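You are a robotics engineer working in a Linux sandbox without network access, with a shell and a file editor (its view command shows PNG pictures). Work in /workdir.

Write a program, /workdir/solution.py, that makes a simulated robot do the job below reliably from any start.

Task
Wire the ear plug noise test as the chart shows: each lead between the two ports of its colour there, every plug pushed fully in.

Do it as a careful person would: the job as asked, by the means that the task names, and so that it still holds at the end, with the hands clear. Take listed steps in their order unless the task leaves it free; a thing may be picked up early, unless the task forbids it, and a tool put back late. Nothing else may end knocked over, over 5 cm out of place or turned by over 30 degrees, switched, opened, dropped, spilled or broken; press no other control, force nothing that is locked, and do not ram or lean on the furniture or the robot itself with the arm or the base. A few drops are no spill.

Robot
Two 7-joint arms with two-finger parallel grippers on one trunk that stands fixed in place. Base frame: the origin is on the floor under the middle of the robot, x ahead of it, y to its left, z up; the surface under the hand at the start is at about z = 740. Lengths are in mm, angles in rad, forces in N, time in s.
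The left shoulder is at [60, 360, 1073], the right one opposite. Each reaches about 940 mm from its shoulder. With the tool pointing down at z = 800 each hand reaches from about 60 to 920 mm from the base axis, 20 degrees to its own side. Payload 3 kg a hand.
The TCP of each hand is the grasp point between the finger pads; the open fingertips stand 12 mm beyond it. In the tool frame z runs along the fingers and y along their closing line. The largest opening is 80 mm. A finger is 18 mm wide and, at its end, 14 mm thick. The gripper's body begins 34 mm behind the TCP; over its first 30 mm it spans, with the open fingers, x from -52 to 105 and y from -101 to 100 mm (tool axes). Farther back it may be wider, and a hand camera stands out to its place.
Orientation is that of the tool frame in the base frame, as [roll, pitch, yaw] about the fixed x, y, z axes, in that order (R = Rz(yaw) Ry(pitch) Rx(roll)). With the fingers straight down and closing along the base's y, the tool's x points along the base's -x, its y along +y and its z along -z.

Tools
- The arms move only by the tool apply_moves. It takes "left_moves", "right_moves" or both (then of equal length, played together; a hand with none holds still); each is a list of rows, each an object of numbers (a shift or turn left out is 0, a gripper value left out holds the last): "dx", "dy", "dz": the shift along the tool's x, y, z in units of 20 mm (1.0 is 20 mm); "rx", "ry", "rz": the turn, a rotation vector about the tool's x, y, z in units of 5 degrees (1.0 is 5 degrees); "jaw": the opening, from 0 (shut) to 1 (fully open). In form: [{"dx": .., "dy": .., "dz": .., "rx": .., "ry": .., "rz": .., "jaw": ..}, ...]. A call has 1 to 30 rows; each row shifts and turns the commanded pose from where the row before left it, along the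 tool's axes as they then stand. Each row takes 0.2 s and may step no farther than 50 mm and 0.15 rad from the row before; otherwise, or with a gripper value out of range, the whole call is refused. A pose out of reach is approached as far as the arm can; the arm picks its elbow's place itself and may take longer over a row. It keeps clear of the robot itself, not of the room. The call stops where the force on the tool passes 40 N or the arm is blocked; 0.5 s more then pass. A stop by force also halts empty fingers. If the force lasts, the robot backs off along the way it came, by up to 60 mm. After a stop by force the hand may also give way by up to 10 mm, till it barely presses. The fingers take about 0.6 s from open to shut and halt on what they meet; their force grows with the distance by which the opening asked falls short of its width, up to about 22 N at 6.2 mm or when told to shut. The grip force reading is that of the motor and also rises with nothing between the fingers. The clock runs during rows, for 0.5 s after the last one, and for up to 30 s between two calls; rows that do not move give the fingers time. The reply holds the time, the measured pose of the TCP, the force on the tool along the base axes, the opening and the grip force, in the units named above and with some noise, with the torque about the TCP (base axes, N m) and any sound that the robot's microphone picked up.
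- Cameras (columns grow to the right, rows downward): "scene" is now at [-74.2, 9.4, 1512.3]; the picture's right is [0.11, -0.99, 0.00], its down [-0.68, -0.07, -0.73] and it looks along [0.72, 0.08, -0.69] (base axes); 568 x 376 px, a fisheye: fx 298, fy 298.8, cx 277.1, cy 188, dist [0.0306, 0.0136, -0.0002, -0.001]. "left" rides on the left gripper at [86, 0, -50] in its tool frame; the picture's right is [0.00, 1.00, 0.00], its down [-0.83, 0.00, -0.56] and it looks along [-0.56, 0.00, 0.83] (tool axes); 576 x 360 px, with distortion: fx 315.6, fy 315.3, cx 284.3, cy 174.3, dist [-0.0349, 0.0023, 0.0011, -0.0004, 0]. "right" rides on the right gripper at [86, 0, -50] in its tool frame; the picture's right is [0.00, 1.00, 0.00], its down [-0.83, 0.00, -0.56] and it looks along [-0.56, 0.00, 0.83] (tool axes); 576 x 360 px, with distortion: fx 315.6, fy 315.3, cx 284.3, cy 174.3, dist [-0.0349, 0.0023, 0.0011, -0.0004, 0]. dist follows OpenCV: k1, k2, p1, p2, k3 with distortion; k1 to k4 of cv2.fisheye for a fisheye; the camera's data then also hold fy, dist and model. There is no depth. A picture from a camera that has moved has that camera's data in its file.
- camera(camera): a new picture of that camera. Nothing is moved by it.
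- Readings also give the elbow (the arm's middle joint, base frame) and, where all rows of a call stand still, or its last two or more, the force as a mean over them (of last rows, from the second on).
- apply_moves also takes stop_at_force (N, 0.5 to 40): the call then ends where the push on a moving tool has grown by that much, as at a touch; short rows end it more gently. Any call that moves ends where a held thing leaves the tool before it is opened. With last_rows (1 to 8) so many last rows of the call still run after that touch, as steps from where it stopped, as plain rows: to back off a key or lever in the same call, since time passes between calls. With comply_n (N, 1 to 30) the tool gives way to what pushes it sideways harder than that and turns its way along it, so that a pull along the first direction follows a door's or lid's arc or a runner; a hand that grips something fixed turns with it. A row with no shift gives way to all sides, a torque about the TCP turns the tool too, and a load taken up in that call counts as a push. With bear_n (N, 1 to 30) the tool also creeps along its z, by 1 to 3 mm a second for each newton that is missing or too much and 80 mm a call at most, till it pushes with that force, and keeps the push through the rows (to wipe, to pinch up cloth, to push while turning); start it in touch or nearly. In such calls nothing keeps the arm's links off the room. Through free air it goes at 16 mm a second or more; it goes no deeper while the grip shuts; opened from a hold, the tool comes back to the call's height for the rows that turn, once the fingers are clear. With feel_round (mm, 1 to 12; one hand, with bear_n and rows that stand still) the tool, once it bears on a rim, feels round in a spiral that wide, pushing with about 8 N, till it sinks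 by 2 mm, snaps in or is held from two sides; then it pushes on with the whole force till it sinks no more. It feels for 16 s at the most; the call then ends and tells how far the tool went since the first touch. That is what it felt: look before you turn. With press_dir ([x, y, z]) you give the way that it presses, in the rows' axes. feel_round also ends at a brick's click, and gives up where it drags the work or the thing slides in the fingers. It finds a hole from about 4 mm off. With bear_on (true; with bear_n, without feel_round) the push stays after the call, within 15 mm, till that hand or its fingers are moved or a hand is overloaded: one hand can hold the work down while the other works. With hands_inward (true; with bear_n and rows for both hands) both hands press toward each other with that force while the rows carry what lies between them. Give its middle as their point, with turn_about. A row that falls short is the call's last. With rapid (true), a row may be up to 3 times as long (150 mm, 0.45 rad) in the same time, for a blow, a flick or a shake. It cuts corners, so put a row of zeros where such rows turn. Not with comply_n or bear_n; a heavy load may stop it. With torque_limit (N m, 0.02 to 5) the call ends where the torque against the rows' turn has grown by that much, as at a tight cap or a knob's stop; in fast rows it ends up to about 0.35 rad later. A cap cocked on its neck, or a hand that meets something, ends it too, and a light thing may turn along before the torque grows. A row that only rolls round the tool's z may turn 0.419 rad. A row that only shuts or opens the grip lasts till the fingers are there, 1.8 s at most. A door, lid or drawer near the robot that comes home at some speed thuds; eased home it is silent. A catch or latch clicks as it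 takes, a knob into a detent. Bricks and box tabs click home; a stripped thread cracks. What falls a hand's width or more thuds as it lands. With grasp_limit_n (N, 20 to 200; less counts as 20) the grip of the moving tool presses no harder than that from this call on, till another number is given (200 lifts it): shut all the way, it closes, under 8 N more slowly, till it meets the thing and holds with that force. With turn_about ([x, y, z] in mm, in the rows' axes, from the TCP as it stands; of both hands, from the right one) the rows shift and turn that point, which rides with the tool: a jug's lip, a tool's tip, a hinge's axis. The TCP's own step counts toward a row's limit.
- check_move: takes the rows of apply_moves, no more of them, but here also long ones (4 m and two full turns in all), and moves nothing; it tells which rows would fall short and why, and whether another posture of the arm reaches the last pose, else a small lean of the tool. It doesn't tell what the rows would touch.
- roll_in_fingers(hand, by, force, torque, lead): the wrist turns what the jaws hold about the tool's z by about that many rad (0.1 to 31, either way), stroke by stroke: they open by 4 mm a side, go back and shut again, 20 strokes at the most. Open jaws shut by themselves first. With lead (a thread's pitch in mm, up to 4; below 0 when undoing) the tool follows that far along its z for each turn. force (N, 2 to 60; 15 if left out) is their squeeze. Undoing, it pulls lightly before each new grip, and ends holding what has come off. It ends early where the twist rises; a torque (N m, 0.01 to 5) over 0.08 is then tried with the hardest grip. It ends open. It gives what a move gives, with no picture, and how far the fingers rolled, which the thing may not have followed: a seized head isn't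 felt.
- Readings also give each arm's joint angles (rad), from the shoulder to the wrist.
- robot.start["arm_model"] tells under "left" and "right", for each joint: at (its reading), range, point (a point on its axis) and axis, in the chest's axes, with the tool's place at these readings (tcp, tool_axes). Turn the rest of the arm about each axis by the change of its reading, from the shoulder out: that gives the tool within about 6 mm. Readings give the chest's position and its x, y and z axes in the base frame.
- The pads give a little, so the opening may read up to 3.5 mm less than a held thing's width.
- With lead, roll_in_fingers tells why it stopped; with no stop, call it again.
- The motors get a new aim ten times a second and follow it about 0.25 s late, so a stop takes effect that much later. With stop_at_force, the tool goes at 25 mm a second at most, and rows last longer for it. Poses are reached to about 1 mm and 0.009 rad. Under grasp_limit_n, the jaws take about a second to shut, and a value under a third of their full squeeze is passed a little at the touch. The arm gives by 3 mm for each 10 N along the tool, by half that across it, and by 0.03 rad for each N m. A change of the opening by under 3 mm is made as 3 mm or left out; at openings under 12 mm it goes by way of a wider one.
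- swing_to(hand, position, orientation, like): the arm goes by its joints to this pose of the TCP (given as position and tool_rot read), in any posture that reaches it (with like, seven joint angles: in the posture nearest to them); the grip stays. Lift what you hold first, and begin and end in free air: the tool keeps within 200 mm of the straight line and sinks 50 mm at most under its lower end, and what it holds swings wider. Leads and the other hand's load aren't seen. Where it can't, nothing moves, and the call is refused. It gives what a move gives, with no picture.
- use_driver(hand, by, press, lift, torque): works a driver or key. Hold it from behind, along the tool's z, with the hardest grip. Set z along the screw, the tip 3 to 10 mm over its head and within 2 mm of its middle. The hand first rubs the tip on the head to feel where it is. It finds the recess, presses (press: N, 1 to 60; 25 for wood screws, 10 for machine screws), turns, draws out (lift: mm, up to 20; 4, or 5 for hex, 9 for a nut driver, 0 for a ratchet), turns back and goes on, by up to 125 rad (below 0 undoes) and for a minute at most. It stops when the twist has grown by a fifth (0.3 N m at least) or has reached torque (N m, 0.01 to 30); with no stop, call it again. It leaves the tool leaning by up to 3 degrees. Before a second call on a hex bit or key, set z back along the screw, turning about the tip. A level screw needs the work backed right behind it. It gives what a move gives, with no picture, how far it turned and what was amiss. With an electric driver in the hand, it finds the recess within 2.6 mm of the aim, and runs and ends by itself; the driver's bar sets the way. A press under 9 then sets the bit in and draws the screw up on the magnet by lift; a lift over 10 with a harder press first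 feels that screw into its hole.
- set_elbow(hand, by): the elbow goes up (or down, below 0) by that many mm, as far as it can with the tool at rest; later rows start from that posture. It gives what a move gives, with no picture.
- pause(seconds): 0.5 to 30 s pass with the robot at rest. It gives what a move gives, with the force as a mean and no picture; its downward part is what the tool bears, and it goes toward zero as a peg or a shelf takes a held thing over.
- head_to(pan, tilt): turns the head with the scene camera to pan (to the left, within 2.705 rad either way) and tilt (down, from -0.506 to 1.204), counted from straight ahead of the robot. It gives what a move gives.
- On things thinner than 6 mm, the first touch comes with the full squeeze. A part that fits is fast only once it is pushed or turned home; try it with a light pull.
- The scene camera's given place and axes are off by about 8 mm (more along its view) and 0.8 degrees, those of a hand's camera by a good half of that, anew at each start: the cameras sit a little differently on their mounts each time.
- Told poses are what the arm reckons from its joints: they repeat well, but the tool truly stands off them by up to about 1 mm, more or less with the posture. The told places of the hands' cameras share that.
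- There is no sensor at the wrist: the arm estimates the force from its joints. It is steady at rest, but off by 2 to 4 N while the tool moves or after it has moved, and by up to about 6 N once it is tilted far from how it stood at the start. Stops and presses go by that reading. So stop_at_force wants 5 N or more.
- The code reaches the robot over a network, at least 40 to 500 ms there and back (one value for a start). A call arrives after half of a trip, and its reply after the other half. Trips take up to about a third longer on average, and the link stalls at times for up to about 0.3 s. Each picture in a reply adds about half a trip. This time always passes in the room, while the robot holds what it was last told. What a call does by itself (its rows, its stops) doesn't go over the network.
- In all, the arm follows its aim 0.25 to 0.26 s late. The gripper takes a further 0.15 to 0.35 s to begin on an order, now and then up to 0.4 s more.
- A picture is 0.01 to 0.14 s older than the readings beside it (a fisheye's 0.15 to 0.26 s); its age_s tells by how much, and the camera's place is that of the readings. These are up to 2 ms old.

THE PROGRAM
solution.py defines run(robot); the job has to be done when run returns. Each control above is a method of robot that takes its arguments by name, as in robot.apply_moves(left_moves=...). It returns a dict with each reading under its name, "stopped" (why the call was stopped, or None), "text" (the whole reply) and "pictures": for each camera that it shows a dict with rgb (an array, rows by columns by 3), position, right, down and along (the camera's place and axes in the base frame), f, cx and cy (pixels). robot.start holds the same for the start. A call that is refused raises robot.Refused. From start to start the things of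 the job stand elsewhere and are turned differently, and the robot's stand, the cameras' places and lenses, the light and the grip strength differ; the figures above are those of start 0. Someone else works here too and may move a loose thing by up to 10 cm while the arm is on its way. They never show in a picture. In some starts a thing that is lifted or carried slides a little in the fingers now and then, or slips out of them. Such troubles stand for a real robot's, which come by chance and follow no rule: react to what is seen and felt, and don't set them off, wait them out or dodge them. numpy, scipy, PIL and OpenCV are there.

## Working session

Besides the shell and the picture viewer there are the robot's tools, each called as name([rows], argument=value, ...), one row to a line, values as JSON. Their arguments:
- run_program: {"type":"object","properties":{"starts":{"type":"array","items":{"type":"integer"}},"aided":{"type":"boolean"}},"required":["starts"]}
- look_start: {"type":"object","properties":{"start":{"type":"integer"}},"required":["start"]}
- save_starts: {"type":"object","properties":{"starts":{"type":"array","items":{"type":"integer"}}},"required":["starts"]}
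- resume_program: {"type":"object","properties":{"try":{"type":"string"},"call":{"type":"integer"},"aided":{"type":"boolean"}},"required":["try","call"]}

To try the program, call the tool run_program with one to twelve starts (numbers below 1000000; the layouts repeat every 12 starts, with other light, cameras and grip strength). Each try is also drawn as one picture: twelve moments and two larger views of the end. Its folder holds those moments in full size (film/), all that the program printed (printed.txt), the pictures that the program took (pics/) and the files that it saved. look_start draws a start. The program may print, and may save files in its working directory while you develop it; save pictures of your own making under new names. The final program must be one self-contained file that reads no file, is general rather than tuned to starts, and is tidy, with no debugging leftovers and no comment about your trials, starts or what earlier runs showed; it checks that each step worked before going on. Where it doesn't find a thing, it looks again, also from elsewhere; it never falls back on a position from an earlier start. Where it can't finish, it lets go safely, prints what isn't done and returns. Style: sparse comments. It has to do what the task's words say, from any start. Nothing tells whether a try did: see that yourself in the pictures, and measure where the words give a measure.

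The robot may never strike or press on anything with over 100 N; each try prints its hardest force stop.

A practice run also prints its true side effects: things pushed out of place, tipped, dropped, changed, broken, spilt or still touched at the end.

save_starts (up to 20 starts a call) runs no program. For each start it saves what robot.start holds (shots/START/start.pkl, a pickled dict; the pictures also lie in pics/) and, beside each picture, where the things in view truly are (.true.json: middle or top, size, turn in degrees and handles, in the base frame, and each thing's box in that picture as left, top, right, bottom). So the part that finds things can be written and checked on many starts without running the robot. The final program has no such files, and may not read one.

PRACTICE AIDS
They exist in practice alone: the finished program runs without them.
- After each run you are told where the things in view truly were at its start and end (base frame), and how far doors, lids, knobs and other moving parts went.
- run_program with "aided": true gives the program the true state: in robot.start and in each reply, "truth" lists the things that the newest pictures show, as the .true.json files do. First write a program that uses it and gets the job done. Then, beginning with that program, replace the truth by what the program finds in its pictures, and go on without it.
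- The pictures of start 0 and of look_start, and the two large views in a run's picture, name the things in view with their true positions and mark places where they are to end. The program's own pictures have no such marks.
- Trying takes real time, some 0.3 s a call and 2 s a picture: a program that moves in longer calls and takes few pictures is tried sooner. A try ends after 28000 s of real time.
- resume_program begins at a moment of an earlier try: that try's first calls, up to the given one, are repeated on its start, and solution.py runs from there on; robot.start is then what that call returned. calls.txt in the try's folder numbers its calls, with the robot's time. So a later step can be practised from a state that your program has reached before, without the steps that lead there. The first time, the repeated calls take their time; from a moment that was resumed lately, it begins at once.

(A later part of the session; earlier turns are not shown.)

```bash
cd /workdir; cat src/e_map.py src/d_bench.py; sed -n 1,60p src/a_geom.py
```

```text
# A plug that doesn't show has a score of 0, and about `unseen` mm of its cable don't show either.
Plug = namedtuple("Plug", "colour middle deg score cable unseen", defaults=[0])


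def outline_score(view, colour, middles, degs, radius):
    """How well level plug bodies at these poses fit the edge of their colour in a picture (1 at best)."""
    axis = heading(degs)[:, None]
    sight = (middles - view.eye)[:, None]
    side = np.cross(axis, sight)
    side /= np.linalg.norm(side, axis=2, keepdims=True)
    rim = np.cross(side, axis)
    rim *= -np.sign(np.sum(rim * sight, 2, keepdims=True) * np.sum(axis * sight, 2, keepdims=True) + 1e-9)
    run, arc = np.linspace(-0.9, 0.9, 8), np.radians(np.linspace(25, 155, 6))
    on_axis = np.concatenate([run, run, np.ones(6), -np.ones(6)])[:, None]
    on_side = np.concatenate([np.ones(8), -np.ones(8), np.cos(arc), np.cos(arc)])[:, None]
    on_rim = np.concatenate([np.zeros(16), np.sin(arc), -np.sin(arc)])[:, None]
    outward = np.where(np.abs(on_axis) == 1, on_axis * axis, on_side * side)
    edge = middles[:, None] + on_axis * BODY / 2 * axis + radius * (on_side * side + on_rim * rim)
    steps = np.array([0.5, 1.2, 2.2, 3.4])
    points = edge[:, :, None] + outward[:, :, None] * np.concatenate([-steps, steps])[:, None]
    cover = np.clip(tint(view.sample(view.chroma, points), colour) / 0.6, 0, 1)
    return (cover[..., :4] - cover[..., 4:]).mean((1, 2))


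def fit_plug(view, colour, start, radius):
    """Middle, bearing of the pin and score of the plug that lies near `start`."""
    middle, deg = at_height(start, TABLE + radius), 0.0
    for shift, turns in ((3.0, np.arange(0, 180, 15)), (1.5, 5 * np.arange(-2, 3)), (0.5, 2 * np.arange(-2, 3)),
                         (0.2, 0.7 * np.arange(-2, 3))):
        dx, dy, turn = (g.ravel() for g in np.meshgrid(np.arange(-2, 3), np.arange(-2, 3), turns))
        middles = middle + shift * np.column_stack([dx, dy, 0 * dx])
        scores = outline_score(view, colour, middles, deg + turn, radius)
        middle, deg = middles[scores.argmax()], deg + turn[scores.argmax()]

    def tail(d):
        """Evidence of the dark relief and of the cable on the side that `d` points to."""
        cable = lattice(middle, heading(d + 90), np.arange(-7, 7.1), heading(d), np.arange(28, 40, 2.0))
        relief = lattice(middle, heading(d + 90), np.arange(-2.5, 2.6), heading(d), np.arange(18, 23.0))
        return tint(view.sample(view.chroma, cable), colour).max(1).mean() - 0.6 * view.sample(view.log, relief).mean()

    return middle, wrap(deg + 180 * (tail(deg) > tail(deg + 180))), scores.max()


def fit_seated(view, socket):
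    """How a plug in a socket is off its known seat (mm outward, mm leftward, degrees), and the score of that fit."""
    deg, off = socket.device.deg, np.zeros(3)
    for ranges in ((np.arange(-14, 34, 2), np.arange(-24, 25, 2), (-14, -7, 0, 7, 14)), [np.arange(-2, 2.1, 0.5)] * 2 + [range(-6, 7, 2)]):
        offs = off + np.array(list(product(*ranges)))
        middles = socket.out(BODY / 2) + offs[:, :2] @ np.array([-heading(deg), heading(deg + 90)])
        scores = outline_score(view, socket.colour, middles, deg + offs[:, 2], socket.kind.radius)
        off = offs[scores.argmax()]
    return off, scores.max()


def fit_held(view, colour, centre, deg, radius):
    """Middle of the rear face of a plug that is seen from behind near `centre`, and the score of that fit."""
    arc, steps = np.radians(np.arange(-40, 221, 10)), np.array([0.25, 0.6, 1.1])
    spokes = np.outer(np.cos(arc), heading(deg + 90)) + np.outer(np.sin(arc), UP)
    rim = spokes[:, None] * (radius + np.concatenate([-steps, steps]))[:, None]
    grid = np.array(list(product(range(-4, 5), repeat=3))) @ np.array([3 * heading(deg), 0.8 * heading(deg + 90), UP])
    for scale in (1.0, 0.3, 0.08):
        centres = centre + scale * grid
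        cover = np.clip(tint(view.sample(view.chroma, centres[:, None, None] + rim), colour) / 0.6, 0, 1)
        scores = (cover[..., :3] - cover[..., 3:]).mean((1, 2))
        centre = centres[scores.argmax()]
    return centre, scores.max()


class TableMap:
    """The leads as they lie before the devices, at 1 mm a cell, from a row of pictures and maybe a `close` one."""

    def __init__(self, bench, views, close=None):
        self.bench, self.views = bench, views
        self.corner = np.array([-520.0, -40.0])
        self.points = lattice(bench.point(*self.corner, TABLE + 3), heading(bench.deg + 90), np.arange(1040),
                              -heading(bench.deg), np.arange(400))
        self.sources = views + ([close] if close else [])
        chromas = np.array([view.sample(view.chroma, self.points) for view in self.sources])
        shown = np.array([view.shows(self.points) for view in self.sources])
        distances = np.array([np.where(seen & ~self.hidden(view), np.linalg.norm(self.points - view.eye, axis=2), np.inf)
                              for view, seen in zip(self.sources, shown)])
        self.source, self.seen = distances.argmin(0), np.isfinite(distances.min(0))
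        c = np.take_along_axis(chromas, self.source[None, ..., None], 0)[0] * self.seen[..., None]
        narrow = stand_out(c, 51)
        self.tints = {k: np.minimum(tint(narrow, k), tint(c, k)) for k in PIGMENTS}
        aloft = np.zeros(self.seen.shape, bool)
        for colour in {s.colour for s in bench.sockets if s.filled}:
            layers = tint(chromas[:len(views)], colour) * shown[:len(views)]
            flat = np.where(shown[:len(views)].sum(0) > 1, cv2.dilate(self.match(layers, (0, 3, 6)), np.ones((3, 3))), 1)
            flat = np.minimum(self.tints[colour], flat)
            raised = self.match(layers * (self.gap_to(flat > 0.3) > 4), range(9, 42, 3)) * (bench.out(self.points) > 30)
            self.tints[colour] = np.maximum(flat, raised)
            aloft |= raised > 0.3
        self.plugs = [p for colour in PIGMENTS for p in self.find_plugs(colour)]
        self.gaps = {k: self.gap_to(self.cells_of(k)) for k in PIGMENTS}
        self.gap_aloft, self.gap_busy = self.gap_to(aloft), self.gap_to(np.zeros_like(aloft))
        wired = [k for k in PIGMENTS if all(s.filled for s in bench.pair(k))]
        self.loops = {k: self.gap_to_hull(np.vstack([self.attached(k)] + [s.place for s in bench.pair(k)])) for k in wired}

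    def match(self, layers, heights):
        """Where two of the pictures' layers agree on a thing at one of these heights."""
        matches = []
        for height in heights:
            warped = []
            for view, layer in zip(self.views, layers):
                scale = 1 / (1 - height / (view.eye[2] - TABLE - 3))
                warp = np.column_stack([scale * np.eye(2), (1 - scale) * self.cell(view.eye)])
                warped.append(cv2.warpAffine(layer, warp, layer.shape[::-1], flags=cv2.INTER_LINEAR | cv2.WARP_INVERSE_MAP))
            matches.append(np.sort(warped, 0)[-2])
        return np.max(matches, 0)

    def cell(self, points):
        return np.stack([self.bench.left(points), self.bench.out(points)], -1) - self.corner

    def at(self, image, points):
        return lookup(image, self.cell(points))

    def draw(self, mask, points):
        cv2.fillConvexPoly(mask, cv2.convexHull(np.round(self.cell(points)).astype(np.int32)), 1)

    def hidden(self, view):
        mask = np.zeros(self.points.shape[:2], np.uint8)
        for block in self.bench.blocks():
            rays = block.corners() - view.eye
            self.draw(mask, view.eye + rays * ((TABLE - view.eye[2]) / np.minimum(rays[:, 2], -20))[:, None])
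        return cv2.dilate(mask, np.ones((5, 5), np.uint8)) > 0

    def footprint(self, plugs):
        mask = np.zeros(self.points.shape[:2], np.uint8)
        for plug in plugs:
            kind = self.bench.pair(plug.colour)[0].kind
            for back, front, half in ((-BODY / 2, BODY / 2, kind.radius), (-BODY / 2 - RELIEF, BODY / 2 + kind.pin, 3.5)):
                self.draw(mask, lattice(plug.middle, heading(plug.deg), [back, front],
                                        heading(plug.deg + 90), [-half, half]).reshape(-1, 3))
        return mask > 0

    def trail(self, points, width):
        mask = np.zeros(self.seen.shape, np.uint8)
        return cv2.polylines(mask, [np.round(self.cell(points)).astype(np.int32)], False, 1, width) > 0

    def coloured(self, colour):
        labels, _ = ndimage.label(self.tints[colour] > 0.24, np.ones((3, 3)))
        return (np.bincount(labels.ravel()) > 25)[labels] & (labels > 0)

    def cells_of(self, colour):
        plugs = [p for p in self.plugs if p.colour == colour]
        return np.any([self.coloured(colour), self.footprint(plugs)] + [self.trail(p.cable, 2) for p in plugs], 0)

    def attached(self, colour):
        """Points of a wired lead, without stray specks of its colour."""
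        labels, _ = ndimage.label(self.gaps[colour] < 12)
        return self.points[(self.gaps[colour] == 0) & (np.bincount(labels.ravel())[labels] > 2000)]

    @staticmethod
    def gap_to(mask):
        return np.minimum(cv2.distanceTransform((~mask).astype(np.uint8), cv2.DIST_L2, 5), 500)

    def gap_to_plugs(self, but=None):
        return self.gap_to(self.footprint([p for p in self.plugs if but is None or p.middle is not but.middle]))

    def gap_to_hull(self, points):
        mask = np.zeros(self.seen.shape, np.uint8)
        self.draw(mask, points)
        return self.gap_to(mask > 0)

    def gap_to_loops(self, colour):
        """Distance from the wired leads that this one is too short to be linked with, and from what they enclose."""
        return np.min([np.full(self.seen.shape, 500, np.float32)]
                      + [gap for k, gap in self.loops.items() if self.bench.span(k, colour) > 130], 0)

    def enclosed(self, plug):
        """How many points of a plug's cable lie in or behind such a loop: they must be drawn out from under it."""
        inside = self.at(self.gap_to_loops(plug.colour), np.vstack([plug.middle, plug.cable[:55]])) < 2
        return inside.nonzero()[0].max() + 1 if inside.any() else 0

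    def gap(self, but=None):
        """Distance of each cell from the nearest lead, leaving out the one of colour `but`."""
        return np.min([g for colour, g in self.gaps.items() if colour != but], 0)

    def limits(self):
        """The least and the greatest (left, out) for laying a plug: somewhat beyond the leads, but short of the table's edges."""
        cells = self.cell(np.vstack([self.lead(p.colour) for p in self.plugs] + [s.out(60) for s in self.bench.sockets]))
        (near, inner), (far, outer) = cells.min(0).astype(int), cells.max(0).astype(int)
        shades = np.array([view.sample(view.log, self.points) for view in self.sources])

        def steps(axis):
            contrast = np.abs(ndimage.correlate1d(shades, np.repeat([0.25, 0, -0.25], [4, 9, 4]), axis))
            return np.where(self.seen, np.take_along_axis(contrast, self.source[None], 0)[0], 1)

        def room(profile, most):
            return np.argmax(np.append(profile[10:most], 1) > 0.25)

        front, ends = np.percentile(steps(1)[:, near:far], 70, 1), np.percentile(steps(2)[inner + 40:outer], 70, 0)
        return (self.corner + (near - room(ends[near::-1], 70), inner),
                self.corner + (far + room(ends[far:], 150), outer + room(front[outer:], 70)))

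    def with_arches(self, colours):
        """The map as it will be once these leads hang from their sockets."""
        table = copy(self)
        table.bench, table.gaps, table.loops = deepcopy(self.bench), dict(self.gaps), dict(self.loops)
        for colour in colours:
            arch = self.bench.arch(colour)
            band = self.trail(arch, 20)
            table.gaps[colour] = np.minimum(self.gaps.get(colour, np.inf), self.gap_to(band))
            table.gap_busy, table.loops[colour] = np.minimum(table.gap_busy, table.gaps[colour]), self.gap_to_hull(arch)
            table.gap_aloft = np.minimum(table.gap_aloft, self.gap_to(band & (self.bench.out(self.points) < 135)))
            for socket in table.bench.pair(colour):
                socket.filled = True
        return table

    def without(self, colour):
        table = copy(self)
        table.plugs = [p for p in self.plugs if p.colour != colour]
        table.gaps = {k: gap for k, gap in self.gaps.items() if k != colour}
        return table

    def mate(self, plug):
        return next((p for p in self.plugs if p.colour == plug.colour and p.middle is not plug.middle), None)

    def lead(self, colour):
        """Points of a loose lead, 1 mm apart."""
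        cables = [np.vstack([p.middle, p.cable[:75]]) for p in self.plugs if p.colour == colour]
        return np.vstack([c[:-1] + f * np.diff(c, axis=0) for c in cables for f in (0, 0.25, 0.5, 0.75)])

    def lies_on(self, top, colour):
        points = self.lead(colour)
        return (self.at(self.tints[top], points) > np.maximum(self.at(self.tints[colour], points), 0.25)).sum() >= 3

    def find_plugs(self, colour):
        pair = self.bench.pair(colour)
        rows, cols = peaks(cv2.GaussianBlur(np.clip(self.tints[colour] / 0.6, 0, 1), (0, 0), 4.5), 21, 0.42)
        found = []
        for r, k in zip(rows[:7], cols[:7]):
            if self.seen[r, k]:
                found.append(fit_plug(self.sources[self.source[r, k]], colour, self.points[r, k], pair[0].kind.radius))
        plugs = []
        for middle, deg, score in sorted(found, key=lambda f: -f[2]):
            if score > 0.42 and self.bench.margin(middle) > -22 and all(np.linalg.norm(middle - p.middle) > 11 for p in plugs):
                plugs.append(Plug(colour, middle, deg, score, self.trace(colour, middle, deg)))
        seated = [s for s in pair if s.filled]
        if len(plugs) + len(seated) == 1:
            plugs += self.hidden_plug(colour, [plugs[0].middle] * 2 if plugs else [seated[0].out(50), seated[0].out(90)])
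        return plugs[:len(pair) - len(seated)]

    def hidden_plug(self, colour, start):
        """Follows a lead from its known end as far as it shows; gives a list of the plug supposed to be there."""
        shown = self.coloured(colour)
        way, disc = self.gap_to(shown) < 9, cv2.getStructuringElement(cv2.MORPH_ELLIPSE, (9, 9))
        front = reached = self.trail(np.array(start), 50) & way
        length = 0
        while front.any():
            last, front = front, (cv2.dilate(reached.astype(np.uint8), disc) > 0) & way & ~reached
            reached, length = reached | front, length + 4
        if length < 60:
            return []
        cable = self.points[shown & reached]
        end = cable[np.linalg.norm(cable - self.points[last][0], axis=1).argmin()]
        deg = bearing(end - cable[np.linalg.norm(cable - end, axis=1) < 25].mean(0))
        cable = self.trace(colour, end + (BODY / 2 + RELIEF) * heading(deg), deg)
        return [Plug(colour, end, deg, 0, cable[8:], max(CABLE_LENGTH - 30 - length, 0))] if len(cable) > 14 else []

    def trace(self, colour, middle, deg):
        """Points of the cable, 4 mm apart, from the end of a plug's relief on."""
        image = cv2.GaussianBlur(np.minimum(self.tints[colour], 0.8), (0, 0), 1.0)
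        deg, turns, ahead = deg + 180, np.arange(-30, 31, 2.0), np.arange(3.0, 16.0, 2.0)
        path, blind = [at_height(middle + (BODY / 2 + RELIEF) * heading(deg), TABLE + CABLE_RADIUS)], 0
        while len(path) < CABLE_LENGTH / 4 and blind < 6:
            support = self.at(image, path[-1] + heading(deg + turns)[:, None] * ahead[:, None]).mean(1)
            best = np.argmax(support - 0.002 * np.abs(turns))
            deg += turns[best]
            path.append(path[-1] + 4 * heading(deg))
            blind = 0 if self.at(image, path[-1]) > 0.15 else blind + 1
        return np.array(path[:len(path) - blind])


class Socket:
    def __init__(self, device, name, offset, kind):
        self.device, self.offset, self.kind = device, offset, kind
        self.name = f"{device.name} {name}"
        self.colour, self.filled, self.home = None, False, False
        self.plug_off = np.zeros(3)

    @property
    def place(self):
        return self.device.face + self.offset * heading(self.device.deg + 90)

    def out(self, mm):
        return self.place - mm * heading(self.device.deg)


class Device:
    def __init__(self, name, width, depth, height, sockets):
        self.name, self.width, self.depth, self.height = name, width, depth, height
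        self.sockets = [Socket(self, *s) for s in sockets]
        self.face, self.deg = None, None

    @property
    def block(self):
        return Block(self.face, self.deg, self.width, self.depth, TABLE, TABLE + self.height)


class Block(namedtuple("Block", "front deg width depth low high")):
    """An upright box, given by the middle of its front and the bearing into it."""

    def distance(self, points):
        """How far points are from the box, or from the column beneath it; negative inside."""
        q = points - self.front
        side = np.abs(q @ heading(self.deg + 90)) - self.width / 2
        deep = np.abs(q @ heading(self.deg) - self.depth / 2) - self.depth / 2
        return np.maximum(np.maximum(side, deep), points[..., 2] - self.high)

    def corners(self):
        return np.array([at_height(self.front + s * self.width / 2 * heading(self.deg + 90) + d * heading(self.deg), z)
                         for s in (-1, 1) for d in (0, self.depth) for z in (self.low, self.high)])


class Bench:
    """The row of devices; `middle` lies on the line of their faces and `deg` is the bearing into them."""

    def __init__(self, middle, deg):
        self.middle, self.deg, self.limits = middle, deg, None
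        self.devices = [Device(*d) for d in DEVICES]
        self.sockets = [s for d in self.devices for s in d.sockets]

    def point(self, left, out, z):
        return at_height(self.middle + left * heading(self.deg + 90) - out * heading(self.deg), z)

    def left(self, points):
        return (points - self.middle) @ heading(self.deg + 90)

    def out(self, points):
        return (self.middle - points) @ heading(self.deg)

    def margin(self, points):
        """How far points are inside the limits toward the table's near end and its front edge."""
        low, high = self.limits or ((-np.inf, 0), (0, np.inf))
        return np.minimum(self.left(points) - low[0], high[1] - self.out(points))

    def align(self):
        """Lays the row's line through the sockets."""
        places = np.array([s.place for s in self.sockets])
        self.deg -= np.degrees(np.arctan(np.polyfit(self.left(places), -self.out(places), 1)[0]))
        along = self.left(places)
        self.middle = self.point((along.min() + along.max()) / 2, self.out(places).mean(), TABLE)

    def blocks(self):
        found = [d.block for d in self.devices if d.face is not None]
        chart, reach = Block(self.point(0, -95, TABLE), self.deg, 700, 100, TABLE, TABLE + 400), BODY + RELIEF
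        return found + [chart] + [Block(s.out(reach), s.device.deg, 17, reach, s.place[2] - 8.5, s.place[2] + 8.5)
                                  for s in self.sockets if s.filled]

    def distance(self, points):
        return np.min([block.distance(points) for block in self.blocks()], 0)

    def pair(self, colour):
        return [s for s in self.sockets if s.colour == colour]

    def span(self, colour, other):
        """The least distance between the sockets of two leads."""
        return min(np.linalg.norm(s.place - t.place) for s, t in product(self.pair(colour), self.pair(other)))

    def arch(self, colour):
        """Points of the half ellipse that a lead makes between its sockets."""
        a, b = (s.out(BODY + RELIEF) for s in self.pair(colour))
        angles, depth = np.linspace(0, np.pi, 30)[:, None], 2 * CABLE_LENGTH / np.pi - np.linalg.norm(a - b) / 2
        return (a + b) / 2 + np.cos(angles) * (a - b) / 2 - np.sin(angles) * depth * heading(self.deg)
"""Wire the ear plug noise test: four leads, eight plugs, as the chart shows."""
from collections import Counter, defaultdict, namedtuple
from contextlib import suppress
from copy import copy, deepcopy
from itertools import product

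import cv2
import numpy as np
from scipy import ndimage
from scipy.optimize import least_squares
from scipy.spatial.distance import pdist
from scipy.spatial.transform import Rotation

UP = np.array([0.0, 0.0, 1.0])
TABLE = 740.0
SOCKET_HEIGHT = 40.5
RING = 10.0
BODY = 30.0
RELIEF = 10.0
CABLE_RADIUS = 2.2
CABLE_LENGTH = 390.0

Kind = namedtuple("Kind", "radius pin")
JACK, MINI, POWER = Kind(7.5, 30.0), Kind(6.0, 14.0), Kind(6.0, 10.0)

# Name, width, depth, height and sockets (name, place to the left of the middle, plug), from left to right.
DEVICES = (
    ("speaker", 90, 100, 153, (("INPUT", 0, MINI),)),
    ("test ears", 130, 100, 94, (("LEFT", 30, JACK), ("RIGHT", -30, JACK))),
    ("level meter", 220, 108, 118, (("TONE", 78, MINI), ("LEFT", 26, JACK), ("RIGHT", -26, JACK), ("POWER", -78, POWER))),
    ("battery pack", 90, 110, 88, (("POWER", 0, POWER),)),
)

# Hue, hue tolerance (degrees) and full strength in log chroma.
PIGMENTS = {"red": (35, 18, 1.3), "yellow": (84, 11, 1.6), "green": (172, 28, 0.62), "blue": (243, 22, 1.1)}


class Setback(Exception):
    """A step did not work; the job goes on from a new look."""


np.set_printoptions(precision=1, suppress=True, linewidth=200)  #DBG
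def log(*a, quiet=False):  #DBG
    with open('log.txt', 'a') as f: print(*a, file=f)  #DBG
def heading(deg):
    a = np.radians(deg)
    return np.stack([np.cos(a), np.sin(a), np.zeros_like(a)], -1)


def bearing(v):
    return float(np.degrees(np.arctan2(v[1], v[0])))


def wrap(deg):
    return (deg + 180.0) % 360.0 - 180.0


def at_height(p, z):
    return np.array([p[0], p[1], z], float)
```

```bash
cd /workdir; timeout 500 python3 dev/t31.py 021_start61 13 15 21 29 2>&1 | tail -30; python3 dev/build.py
```

```text
021_start61 13 r(335,55) r(45,276)? y(350,171) y(-84,26) g(253,222) g(-188,123) | ryg fetch red(45,276) over 24 tilt 8 cost 1.8  to (-46,190,-79) 2.8s
021_start61 15 r(-222,96) r(36,278)? y(350,172) y(-84,26) g(253,223) g(-187,124) | ryg fetch red(36,278) over 52 tilt 8 cost 3.8  to (93,177,55) 2.4s
021_start61 21 r(-227,102) r(22,281)? y(-141,196) y(235,109) g(259,226) g(-175,125) | ryg fetch red(22,281) over 52 tilt 8 cost 3.5  to (93,164,52) 1.8s
021_start61 29 y(-135,199) y(236,108) g(260,226) g(-175,125) | gy grip green(-175,125) skew 0 tilt 31 behind 27 -> level meter POWER 1.4s
1730 lines
```

run_program(starts=[72,73,74,75,76,77,78,79,80,81,82,83])

```text
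start 72: the program ran to its end; ended at 33 s after 23 calls; force stops 0; side effects: none; picture: runs/027_start72/film.png
truly, at the start (base frame, mm): yellow lead middle [608.0, 286.0, 743.0]; blue lead middle [584.0, 113.0, 743.0]; blue plug middle [767.0, 268.0, 747.0], turned 130.0 degrees; blue plug middle [404.0, -45.0, 747.0], turned -49.0 degrees; red lead middle [714.0, 208.0, 743.0]; red plug middle [886.0, 375.0, 747.0], turned 134.0 degrees; red plug middle [542.0, 40.0, 747.0], turned -45.0 degrees; green lead middle [570.0, 220.0, 743.0]; green plug middle [738.0, 376.0, 746.0], turned -47.0 degrees; green plug middle [400.0, 65.0, 746.0], turned 132.0 degrees; wiring chart middle [771.0, -35.0, 934.0], turned -136.0 degrees; level meter middle [638.0, 5.0, 799.0], turned -135.0 degrees; battery pack middle [511.0, -115.0, 784.0], turned -138.0 degrees; test ear block middle [788.0, 146.0, 787.0], turned -135.0 degrees
truly, at the end (base frame, mm): yellow lead middle [608.0, 286.0, 743.0]; yellow plug middle [785.0, 436.0, 746.0], turned -47.0 degrees; yellow plug middle [431.0, 136.0, 746.0], turned 126.0 degrees; blue lead middle [584.0, 113.0, 743.0]; blue plug middle [767.0, 268.0, 747.0], turned 130.0 degrees; blue plug middle [404.0, -45.0, 747.0], turned -49.0 degrees; red lead middle [714.0, 208.0, 743.0]; red plug middle [886.0, 375.0, 747.0], turned 134.0 degrees; red plug middle [542.0, 40.0, 747.0], turned -45.0 degrees; green lead middle [570.0, 220.0, 743.0]; green plug middle [738.0, 376.0, 746.0], turned -47.0 degrees; green plug middle [400.0, 65.0, 746.0], turned 132.0 degrees; tone speaker middle [886.0, 246.0, 816.0], turned -136.0 degrees; test ear block middle [788.0, 146.0, 787.0], turned -135.0 degrees;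 wiring chart middle [771.0, -35.0, 934.0], turned -136.0 degrees
Gave up: the devices were not found
Not done: no plug is seated in speaker INPUT, test ears LEFT, test ears RIGHT, level meter TONE, level meter LEFT, level meter RIGHT, level meter POWER, battery pack POWER

start 73: the program ran to its end; ended at 1168 s after 642 calls; force stops 2, the hardest at 40 N; side effects: red lead a on the floor; red lead b on the floor; picture: runs/027_start73/film.png
truly, at the start (base frame, mm): yellow lead middle [709.0, 293.0, 743.0]; yellow plug middle [827.0, 492.0, 746.0], turned -24.0 degrees; yellow plug middle [597.0, 91.0, 746.0], turned -31.0 degrees; blue lead middle [603.0, 169.0, 744.0]; blue plug middle [814.0, 282.0, 747.0], turned -67.0 degrees; blue plug middle [410.0, 28.0, 747.0], turned 128.0 degrees; red lead middle [702.0, 249.0, 744.0]; red plug middle [889.0, 399.0, 747.0], turned 126.0 degrees; red plug middle [537.0, 76.0, 747.0], turned -38.0 degrees; green lead middle [604.0, 272.0, 743.0]; green plug middle [721.0, 462.0, 746.0], turned 159.0 degrees; green plug middle [444.0, 109.0, 746.0], turned 125.0 degrees; battery pack middle [527.0, -82.0, 784.0], turned -139.0 degrees; wiring chart middle [752.0, -48.0, 934.0], turned -134.0 degrees; level meter middle [674.0, 41.0, 799.0], turned -135.0 degrees
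truly, at the end (base frame, mm): yellow lead middle [707.0, 311.0, 761.0]; yellow plug middle [872.0, 319.0, 780.0], turned -135.0 degrees; yellow plug middle [682.0, 142.0, 780.0], turned -135.0 degrees; blue lead middle [624.0, 217.0, 758.0]; blue plug middle [796.0, 231.0, 780.0], turned -135.0 degrees; blue plug middle [651.0, 100.0, 780.0], turned 47.0 degrees; red lead middle [515.0, 383.0, 3.0]; red plug middle [546.0, 250.0, 8.0], turned -30.0 degrees; green lead middle [499.0, 96.0, 763.0]; green plug middle [489.0, -48.0, 780.0], turned 32.0 degrees; green plug middle [571.0, 34.0, 780.0], turned -147.0 degrees; tone speaker middle [917.0, 274.0, 816.0], turned -135.0 degrees; test ear block middle [814.0, 171.0, 787.0], turned -135.0 degrees; level meter middle [674.0, 40.0, 799.0], turned -135.0 degrees; wiring chart middle [752.0, -48.0, 934.0], turned -134.0 degrees
Setback: the hand did not get to where it was sent
Setback: the blue lead is not in the fingers
Setback: the blue lead can't be taken where it was meant to be
Setback: the blue lead can't be taken where it was meant to be
Setback: the green lead is not in the fingers
Setback: the green plug missed the battery pack POWER socket
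Not done: no plug is seated in test ears RIGHT, level meter RIGHT

start 74: the program ran to its end; ended at 1132 s after 556 calls; force stops 4, the hardest at 40 N; side effects: none; picture: runs/027_start74/film.png
truly, at the start (base frame, mm): yellow lead middle [641.0, 246.0, 743.0]; yellow plug middle [818.0, 395.0, 746.0], turned -41.0 degrees; yellow plug middle [466.0, 95.0, 746.0], turned -40.0 degrees; blue lead middle [639.0, 127.0, 744.0]; blue plug middle [828.0, 273.0, 747.0], turned 130.0 degrees; blue plug middle [459.0, -28.0, 747.0], turned -47.0 degrees; red lead middle [725.0, 227.0, 743.0]; red plug middle [890.0, 401.0, 747.0], turned 137.0 degrees; red plug middle [563.0, 50.0, 747.0], turned -45.0 degrees; green lead middle [553.0, 197.0, 744.0]; green plug middle [735.0, 338.0, 746.0], turned -53.0 degrees; green plug middle [376.0, 50.0, 746.0], turned 129.0 degrees; battery pack middle [561.0, -117.0, 784.0], turned -124.0 degrees; level meter middle [697.0, 9.0, 799.0], turned -134.0 degrees; wiring chart middle [844.0, -23.0, 934.0], turned -135.0 degrees
truly, at the end (base frame, mm): yellow lead middle [735.0, 266.0, 762.0]; yellow plug middle [909.0, 284.0, 780.0], turned -130.0 degrees; yellow plug middle [714.0, 103.0, 780.0], turned -138.0 degrees; blue lead middle [666.0, 208.0, 759.0]; blue plug middle [838.0, 207.0, 780.0], turned -133.0 degrees; blue plug middle [682.0, 60.0, 780.0], turned -135.0 degrees; red lead middle [633.0, 177.0, 758.0]; red plug middle [797.0, 163.0, 780.0], turned 47.0 degrees; red plug middle [646.0, 23.0, 780.0], turned 46.0 degrees; green lead middle [469.0, -15.0, 759.0]; green plug middle [526.0, -82.0, 779.0], turned -131.0 degrees; green plug middle [601.0, -6.0, 779.0], turned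 -150.0 degrees; battery pack middle [576.0, -131.0, 784.0], turned -135.0 degrees; level meter middle [705.0, 0.0, 799.0], turned -135.0 degrees; wiring chart middle [844.0, -23.0, 934.0], turned -135.0 degrees
Setback: the blue lead is not in the fingers
All eight plugs are seated.

start 75: the program ran to its end; ended at 892 s after 501 calls; force stops 1, the hardest at 40 N; side effects: none; picture: runs/027_start75/film.png
truly, at the start (base frame, mm): yellow lead middle [638.0, 269.0, 743.0]; yellow plug middle [800.0, 435.0, 746.0], turned -41.0 degrees; yellow plug middle [475.0, 103.0, 746.0], turned 131.0 degrees; blue lead middle [618.0, 67.0, 743.0]; blue plug middle [787.0, 237.0, 747.0], turned 135.0 degrees; blue plug middle [450.0, -104.0, 747.0], turned -44.0 degrees; red lead middle [631.0, 188.0, 743.0]; red plug middle [795.0, 363.0, 747.0], turned 135.0 degrees; red plug middle [467.0, 12.0, 747.0], turned -40.0 degrees; green lead middle [548.0, 144.0, 743.0]; green plug middle [710.0, 308.0, 746.0], turned -44.0 degrees; green plug middle [385.0, -18.0, 746.0], turned 134.0 degrees; battery pack middle [544.0, -162.0, 784.0], turned -135.0 degrees; level meter middle [664.0, -25.0, 799.0], turned -141.0 degrees; wiring chart middle [808.0, -58.0, 934.0], turned -135.0 degrees
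truly, at the end (base frame, mm): yellow lead middle [699.0, 234.0, 766.0]; yellow plug middle [866.0, 242.0, 780.0], turned 51.0 degrees; yellow plug middle [679.0, 68.0, 780.0], turned -134.0 degrees; blue lead middle [627.0, 168.0, 764.0]; blue plug middle [798.0, 162.0, 780.0], turned -137.0 degrees; blue plug middle [648.0, 26.0, 780.0], turned -134.0 degrees; red lead middle [605.0, 146.0, 759.0]; red plug middle [756.0, 120.0, 780.0], turned -134.0 degrees; red plug middle [611.0, -11.0, 780.0], turned -143.0 degrees; green lead middle [438.0, -51.0, 761.0]; green plug middle [494.0, -113.0, 780.0], turned -134.0 degrees; green plug middle [567.0, -41.0, 779.0], turned 163.0 degrees; battery pack middle [544.0, -162.0, 784.0], turned -135.0 degrees; level meter middle [671.0, -34.0, 799.0], turned -135.0 degrees; wiring chart middle [808.0, -58.0, 934.0], turned -135.0 degrees
All eight plugs are seated.

start 76: the program ran to its end; ended at 1009 s after 633 calls; force stops 3, the hardest at 44 N; side effects: none; picture: runs/027_start76/film.png
truly, at the start (base frame, mm): yellow lead middle [621.0, 268.0, 743.0]; yellow plug middle [804.0, 410.0, 746.0], turned -49.0 degrees; yellow plug middle [438.0, 125.0, 746.0], turned 123.0 degrees; blue lead middle [673.0, 108.0, 743.0]; blue plug middle [842.0, 278.0, 747.0], turned 135.0 degrees; blue plug middle [506.0, -64.0, 747.0], turned -44.0 degrees; red lead middle [645.0, 159.0, 743.0]; red plug middle [817.0, 326.0, 747.0], turned 132.0 degrees; red plug middle [473.0, -9.0, 747.0], turned -42.0 degrees; green lead middle [566.0, 159.0, 743.0]; green plug middle [733.0, 317.0, 746.0], turned -46.0 degrees; green plug middle [398.0, 2.0, 746.0], turned 133.0 degrees; battery pack middle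 [579.0, -126.0, 784.0], turned -135.0 degrees; level meter middle [693.0, 16.0, 799.0], turned -141.0 degrees; wiring chart middle [883.0, 10.0, 934.0], turned -134.0 degrees
truly, at the end (base frame, mm): yellow lead middle [732.0, 266.0, 763.0]; yellow plug middle [905.0, 280.0, 780.0], turned -129.0 degrees; yellow plug middle [714.0, 103.0, 780.0], turned 57.0 degrees; blue lead middle [692.0, 230.0, 761.0]; blue plug middle [837.0, 201.0, 780.0], turned -159.0 degrees; blue plug middle [683.0, 61.0, 780.0], turned -133.0 degrees; red lead middle [631.0, 177.0, 758.0]; red plug middle [795.0, 159.0, 780.0], turned -132.0 degrees; red plug middle [646.0, 24.0, 780.0], turned -136.0 degrees; green lead middle [474.0, -17.0, 761.0]; green plug middle [530.0, -78.0, 780.0], turned -129.0 degrees; green plug middle [602.0, -5.0, 780.0], turned -140.0 degrees; battery pack middle [580.0, -127.0, 784.0], turned -135.0 degrees; level meter middle [706.0, 1.0, 799.0], turned -135.0 degrees
Setback: the yellow plug missed the speaker INPUT socket
Setback: the hand did not get to where it was sent
All eight plugs are seated.

start 77: the program ran to its end; ended at 1081 s after 581 calls; force stops 2, the hardest at 40 N; side effects: none; picture: runs/027_start77/film.png
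truly, at the start (base frame, mm): yellow lead middle [578.0, 261.0, 743.0]; yellow plug middle [754.0, 412.0, 746.0], turned -51.0 degrees; blue lead middle [619.0, 146.0, 743.0]; blue plug middle [792.0, 312.0, 747.0], turned 134.0 degrees; blue plug middle [448.0, -22.0, 747.0], turned -45.0 degrees; red lead middle [550.0, 138.0, 743.0]; red plug middle [715.0, 312.0, 747.0], turned 133.0 degrees; red plug middle [386.0, -37.0, 747.0], turned -20.0 degrees; green lead middle [465.0, 190.0, 743.0]; green plug middle [617.0, 363.0, 746.0], turned -41.0 degrees; green plug middle [318.0, 14.0, 746.0], turned 140.0 degrees; wiring chart middle [775.0, -24.0, 934.0], turned -135.0 degrees; battery pack middle [497.0, -120.0, 784.0], turned -130.0 degrees; level meter middle [638.0, 6.0, 799.0], turned -135.0 degrees; test ear block middle [774.0, 152.0, 787.0], turned -139.0 degrees
truly, at the end (base frame, mm): yellow lead middle [668.0, 271.0, 765.0]; yellow plug middle [843.0, 289.0, 780.0], turned -135.0 degrees; yellow plug middle [647.0, 107.0, 780.0], turned -138.0 degrees; blue lead middle [602.0, 216.0, 761.0]; blue plug middle [767.0, 202.0, 780.0], turned -135.0 degrees; blue plug middle [616.0, 65.0, 780.0], turned -135.0 degrees; red lead middle [562.0, 178.0, 758.0]; red plug middle [725.0, 159.0, 780.0], turned 43.0 degrees; red plug middle [579.0, 28.0, 780.0], turned -136.0 degrees; green lead middle [402.0, -15.0, 760.0]; green plug middle [456.0, -81.0, 779.0], turned -129.0 degrees; green plug middle [535.0, -2.0, 780.0], turned -137.0 degrees; battery pack middle [506.0, -131.0, 784.0], turned -135.0 degrees; level meter middle [639.0, 5.0, 799.0], turned -135.0 degrees; wiring chart middle [775.0, -24.0, 934.0], turned -135.0 degrees
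All eight plugs are seated.

start 78: the program ran to its end; ended at 1689 s after 1012 calls; force stops 1, the hardest at 40 N; side effects: none; picture: runs/027_start78/film.png
truly, at the start (base frame, mm): yellow lead middle [681.0, 269.0, 743.0]; yellow plug middle [832.0, 445.0, 746.0], turned -42.0 degrees; yellow plug middle [533.0, 92.0, 746.0], turned 135.0 degrees; blue lead middle [684.0, 117.0, 743.0]; blue plug middle [850.0, 290.0, 747.0], turned 126.0 degrees; blue plug middle [518.0, -56.0, 748.0], turned -34.0 degrees; red lead middle [658.0, 167.0, 743.0]; red plug middle [834.0, 330.0, 747.0], turned 130.0 degrees; red plug middle [482.0, 4.0, 747.0], turned -36.0 degrees; green lead middle [615.0, 154.0, 747.0]; green plug middle [642.0, 99.0, 746.0], turned -55.0 degrees; green plug middle [467.0, 33.0, 746.0], turned -40.0 degrees; battery pack middle [579.0, -126.0, 784.0], turned -135.0 degrees; level meter middle [709.0, 6.0, 799.0], turned -135.0 degrees; wiring chart middle [844.0, -23.0, 934.0], turned -135.0 degrees
truly, at the end (base frame, mm): yellow lead middle [674.0, 275.0, 743.0]; yellow plug middle [527.0, 95.0, 746.0], turned 128.0 degrees; blue lead middle [523.0, 175.0, 720.0]; blue plug middle [685.0, 65.0, 780.0], turned -134.0 degrees; red lead middle [634.0, 179.0, 758.0]; red plug middle [799.0, 163.0, 780.0], turned -130.0 degrees; red plug middle [649.0, 28.0, 780.0], turned -150.0 degrees; green lead middle [842.0, 337.0, 747.0]; green plug middle [642.0, 273.0, 746.0], turned 98.0 degrees; level meter middle [709.0, 6.0, 799.0], turned -134.0 degrees; battery pack middle [580.0, -127.0, 784.0], turned -135.0 degrees; wiring chart middle [844.0, -23.0, 934.0], turned -135.0 degrees; test ear block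 middle [859.0, 145.0, 787.0], turned -135.0 degrees
Setback: the blue lead is not in the fingers
Setback: the blue lead is not in the fingers
Setback: the blue lead is not in the fingers
Setback: the blue lead is not in the fingers
Setback: the blue lead is not in the fingers
Setback: the blue lead is not in the fingers
Setback: the blue lead is not in the fingers
Setback: the blue lead is not in the fingers
Setback: the blue lead is not in the fingers
Setback: the blue lead is not in the fingers
Setback: the blue lead is not in the fingers
Setback: the blue lead is not in the fingers
Setback: the blue lead is not in the fingers
Setback: the blue lead is not in the fingers
Setback: the blue lead is not in the fingers
Setback: the blue lead is not in the fingers
Setback: the blue lead is not in the fingers
Setback: the blue lead is not in the fingers
Setback: the blue lead is not in the fingers
Setback: the blue lead is not in the fingers
Setback: the blue lead is not in the fingers
Setback: the blue lead is not in the fingers
Setback: the blue lead is not in the fingers
Setback: the blue lead is not in the fingers
Not done: no plug is seated in speaker INPUT, test ears LEFT, level meter TONE, level meter POWER, battery pack POWER

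start 79: the program ran to its end; ended at 1791 s after 978 calls; force stops 4, the hardest at 40 N; side effects: none; picture: runs/027_start79/film.png
truly, at the start (base frame, mm): yellow lead middle [585.0, 152.0, 743.0]; yellow plug middle [754.0, 311.0, 746.0], turned -44.0 degrees; yellow plug middle [416.0, -7.0, 746.0], turned 129.0 degrees; blue lead middle [634.0, 41.0, 743.0]; blue plug middle [808.0, 206.0, 747.0], turned 133.0 degrees; blue plug middle [462.0, -127.0, 747.0], turned -46.0 degrees; red lead middle [689.0, 122.0, 743.0]; red plug middle [857.0, 294.0, 747.0], turned 134.0 degrees; red plug middle [522.0, -49.0, 747.0], turned -41.0 degrees; green lead middle [595.0, 86.0, 743.0]; green plug middle [761.0, 244.0, 746.0], turned -46.0 degrees; green plug middle [427.0, -71.0, 746.0], turned 133.0 degrees; battery pack middle [559.0, -191.0, 784.0], turned -144.0 degrees; level meter middle [709.0, -65.0, 799.0], turned -135.0 degrees; wiring chart middle [844.0, -94.0, 934.0], turned -135.0 degrees
truly, at the end (base frame, mm): yellow lead middle [572.0, 167.0, 743.0]; yellow plug middle [752.0, 310.0, 746.0], turned -52.0 degrees; yellow plug middle [418.0, -5.0, 746.0], turned -13.0 degrees; blue lead middle [716.0, 299.0, 718.0]; blue plug middle [843.0, 140.0, 780.0], turned 44.0 degrees; red lead middle [679.0, 131.0, 743.0]; red plug middle [856.0, 292.0, 747.0], turned -44.0 degrees; red plug middle [521.0, -49.0, 748.0], turned 128.0 degrees; green lead middle [594.0, 86.0, 743.0]; green plug middle [762.0, 244.0, 746.0], turned -38.0 degrees; green plug middle [428.0, -72.0, 746.0], turned 120.0 degrees; tone speaker middle [964.0, 180.0, 816.0], turned -135.0 degrees; test ear block middle [860.0, 80.0, 787.0], turned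 -136.0 degrees; level meter middle [710.0, -66.0, 799.0], turned -135.0 degrees; wiring chart middle [844.0, -94.0, 934.0], turned -135.0 degrees
Setback: the lead is caught on something
Setback: the blue lead is not in the fingers
Setback: the blue lead is not in the fingers
Setback: the blue lead is not in the fingers
Setback: the blue lead is not in the fingers
Setback: the blue lead is not in the fingers
Setback: the blue lead is not in the fingers
Setback: the blue lead is not in the fingers
Setback: the blue lead is not in the fingers
Setback: the blue lead is not in the fingers
Setback: the blue lead is not in the fingers
Setback: the blue lead is not in the fingers
Setback: the blue lead is not in the fingers
Setback: the blue lead is not in the fingers
Setback: the blue lead is not in the fingers
Setback: the blue lead is not in the fingers
Setback: the blue lead is not in the fingers
Setback: the blue lead is not in the fingers
Setback: the blue lead is not in the fingers
Setback: the blue lead is not in the fingers
Setback: the blue lead is not in the fingers
Setback: the blue lead is not in the fingers
Setback: the blue lead is not in the fingers
Setback: the blue lead is not in the fingers
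Setback: the blue lead is not in the fingers
Setback: the blue lead is not in the fingers
Setback: the blue lead is not in the fingers
Setback: the blue lead is not in the fingers
Setback: the blue lead is not in the fingers
Setback: the blue lead is not in the fingers
Setback: the blue lead is not in the fingers
Setback: the blue lead is not in the fingers
Setback: the blue lead is not in the fingers
Setback: the blue lead is not in the fingers
Setback: the blue lead is not in the fingers
Setback: the blue lead is not in the fingers
Setback: the blue lead is not in the fingers
Not done: no plug is seated in speaker INPUT, test ears RIGHT, level meter TONE, level meter LEFT, level meter RIGHT, level meter POWER, battery pack POWER

start 80: the program ran to its end; ended at 1202 s after 740 calls; force stops 1, the hardest at 40 N; side effects: none; picture: runs/027_start80/film.png
truly, at the start (base frame, mm): yellow lead middle [622.0, 189.0, 743.0]; yellow plug middle [782.0, 357.0, 746.0], turned -41.0 degrees; yellow plug middle [462.0, 21.0, 746.0], turned 132.0 degrees; blue lead middle [645.0, 61.0, 743.0]; blue plug middle [822.0, 223.0, 747.0], turned 132.0 degrees; blue plug middle [470.0, -104.0, 747.0], turned -47.0 degrees; red lead middle [746.0, 122.0, 743.0]; red plug middle [905.0, 302.0, 747.0], turned 137.0 degrees; red plug middle [588.0, -59.0, 747.0], turned -38.0 degrees; green lead middle [666.0, 171.0, 743.0]; green plug middle [828.0, 334.0, 746.0], turned -44.0 degrees; green plug middle [504.0, 9.0, 746.0], turned 134.0 degrees; battery pack middle [568.0, -201.0, 784.0], turned -143.0 degrees; level meter middle [709.0, -65.0, 799.0], turned -135.0 degrees; test ear block middle [838.0, 77.0, 787.0], turned -136.0 degrees; wiring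 chart middle [844.0, -94.0, 934.0], turned -135.0 degrees
truly, at the end (base frame, mm): yellow lead middle [733.0, 196.0, 759.0]; yellow plug middle [904.0, 208.0, 779.0], turned -127.0 degrees; yellow plug middle [718.0, 36.0, 780.0], turned -142.0 degrees; blue lead middle [667.0, 139.0, 759.0]; blue plug middle [832.0, 126.0, 780.0], turned 38.0 degrees; blue plug middle [687.0, -6.0, 780.0], turned -136.0 degrees; red lead middle [634.0, 106.0, 758.0]; red plug middle [790.0, 83.0, 780.0], turned -135.0 degrees; red plug middle [650.0, -43.0, 780.0], turned 46.0 degrees; green lead middle [508.0, -18.0, 779.0]; green plug middle [520.0, -158.0, 781.0], turned -162.0 degrees; green plug middle [606.0, -73.0, 780.0], turned 49.0 degrees; battery pack middle [570.0, -208.0, 784.0], turned -135.0 degrees; level meter middle [710.0, -66.0, 799.0], turned -135.0 degrees; wiring chart middle [844.0, -94.0, 934.0], turned -135.0 degrees
Setback: the fingers met something above the table
Setback: the green lead is not in the fingers
All eight plugs are seated.

start 81: the program ran to its end; ended at 1050 s after 531 calls; force stops 1, the hardest at 40 N; side effects: none; picture: runs/027_start81/film.png
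truly, at the start (base frame, mm): yellow lead middle [492.0, 218.0, 743.0]; yellow plug middle [656.0, 381.0, 746.0], turned -42.0 degrees; yellow plug middle [327.0, 55.0, 746.0], turned 130.0 degrees; blue lead middle [583.0, 110.0, 743.0]; blue plug middle [765.0, 266.0, 747.0], turned 130.0 degrees; blue plug middle [403.0, -49.0, 747.0], turned -48.0 degrees; red lead middle [544.0, 129.0, 743.0]; red plug middle [722.0, 290.0, 747.0], turned 130.0 degrees; red plug middle [366.0, -31.0, 747.0], turned -45.0 degrees; green lead middle [597.0, 246.0, 743.0]; green plug middle [752.0, 416.0, 746.0], turned -42.0 degrees; green plug middle [442.0, 77.0, 746.0], turned 137.0 degrees; battery pack middle [490.0, -106.0, 784.0], turned -135.0 degrees; level meter middle [620.0, 20.0, 799.0], turned -138.0 degrees; wiring chart middle [755.0, -35.0, 934.0], turned -135.0 degrees
truly, at the end (base frame, mm): yellow lead middle [668.0, 269.0, 764.0]; yellow plug middle [844.0, 290.0, 780.0], turned -129.0 degrees; yellow plug middle [643.0, 103.0, 780.0], turned 109.0 degrees; blue lead middle [601.0, 212.0, 762.0]; blue plug middle [771.0, 205.0, 780.0], turned -135.0 degrees; blue plug middle [612.0, 61.0, 780.0], turned -135.0 degrees; red lead middle [562.0, 177.0, 758.0]; red plug middle [728.0, 164.0, 780.0], turned 40.0 degrees; red plug middle [575.0, 24.0, 780.0], turned -137.0 degrees; green lead middle [400.0, 15.0, 768.0]; green plug middle [457.0, -80.0, 779.0], turned -120.0 degrees; green plug middle [531.0, -5.0, 780.0], turned -164.0 degrees; battery pack middle [507.0, -130.0, 784.0], turned -135.0 degrees; level meter middle [635.0, 1.0, 799.0], turned -135.0 degrees; wiring chart middle [755.0, -35.0, 934.0], turned -135.0 degrees
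Setback: the hand did not get to where it was sent
All eight plugs are seated.

start 82: the program ran to its end; ended at 941 s after 522 calls; force stops 0; side effects: none; picture: runs/027_start82/film.png
truly, at the start (base frame, mm): yellow lead middle [678.0, 252.0, 743.0]; yellow plug middle [871.0, 381.0, 746.0], turned -55.0 degrees; yellow plug middle [485.0, 123.0, 746.0], turned 119.0 degrees; blue lead middle [655.0, 104.0, 743.0]; blue plug middle [812.0, 285.0, 747.0], turned 139.0 degrees; blue plug middle [499.0, -79.0, 747.0], turned -40.0 degrees; red lead middle [599.0, 118.0, 743.0]; red plug middle [772.0, 284.0, 747.0], turned 129.0 degrees; red plug middle [438.0, -60.0, 747.0], turned -42.0 degrees; green lead middle [543.0, 180.0, 743.0]; green plug middle [720.0, 327.0, 746.0], turned -50.0 degrees; green plug middle [365.0, 35.0, 746.0], turned 129.0 degrees; battery pack middle [548.0, -151.0, 784.0], turned -135.0 degrees; level meter middle [665.0, -8.0, 799.0], turned -130.0 degrees; wiring chart middle [808.0, -59.0, 934.0], turned -135.0 degrees
truly, at the end (base frame, mm): yellow lead middle [717.0, 244.0, 760.0]; yellow plug middle [892.0, 267.0, 779.0], turned -120.0 degrees; yellow plug middle [690.0, 79.0, 780.0], turned 46.0 degrees; blue lead middle [647.0, 190.0, 757.0]; blue plug middle [811.0, 175.0, 780.0], turned 44.0 degrees; blue plug middle [659.0, 37.0, 780.0], turned 45.0 degrees; red lead middle [605.0, 151.0, 759.0]; red plug middle [769.0, 133.0, 780.0], turned -135.0 degrees; red plug middle [622.0, 0.0, 780.0], turned -135.0 degrees; green lead middle [446.0, -36.0, 761.0]; green plug middle [502.0, -105.0, 780.0], turned -131.0 degrees; green plug middle [578.0, -30.0, 780.0], turned -133.0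 degrees; battery pack middle [552.0, -155.0, 784.0], turned -135.0 degrees; level meter middle [682.0, -23.0, 799.0], turned -135.0 degrees; wiring chart middle [808.0, -59.0, 934.0], turned -135.0 degrees
All eight plugs are seated.

start 83: the program ran to its end; ended at 1382 s after 777 calls; force stops 3, the hardest at 45 N; side effects: none; picture: runs/027_start83/film.png
truly, at the start (base frame, mm): yellow lead middle [684.0, 219.0, 743.0]; yellow plug middle [861.0, 370.0, 746.0], turned -46.0 degrees; yellow plug middle [508.0, 68.0, 746.0], turned 125.0 degrees; blue lead middle [639.0, 38.0, 743.0]; blue plug middle [839.0, 170.0, 747.0], turned -60.0 degrees; blue plug middle [453.0, -113.0, 747.0], turned 132.0 degrees; red lead middle [727.0, 147.0, 743.0]; red plug middle [913.0, 299.0, 747.0], turned 125.0 degrees; red plug middle [542.0, -6.0, 747.0], turned -34.0 degrees; green lead middle [581.0, 96.0, 743.0]; green plug middle [755.0, 246.0, 746.0], turned -49.0 degrees; green plug middle [407.0, -53.0, 746.0], turned 130.0 degrees; battery pack middle [558.0, -183.0, 784.0], turned -133.0 degrees; level meter middle [697.0, -52.0, 799.0], turned -129.0 degrees; wiring chart middle [854.0, -87.0, 934.0], turned -135.0 degrees
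truly, at the end (base frame, mm): yellow lead middle [739.0, 200.0, 764.0]; yellow plug middle [718.0, 37.0, 780.0], turned -136.0 degrees; blue lead middle [664.0, 135.0, 762.0]; blue plug middle [687.0, -6.0, 780.0], turned -135.0 degrees; red lead middle [642.0, 113.0, 758.0]; red plug middle [650.0, -42.0, 780.0], turned 46.0 degrees; green lead middle [520.0, -22.0, 760.0]; green plug middle [525.0, -153.0, 779.0], turned -115.0 degrees; green plug middle [606.0, -72.0, 779.0], turned -165.0 degrees; battery pack middle [575.0, -203.0, 784.0], turned -135.0 degrees; level meter middle [710.0, -65.0, 799.0], turned -135.0 degrees; wiring chart middle [854.0, -87.0, 934.0], turned -135.0 degrees; test ear block middle [854.0, 70.0, 787.0], turned -135.0 degrees
Setback: the green lead is not in the fingers
Not done: no plug is seated in battery pack POWER
```

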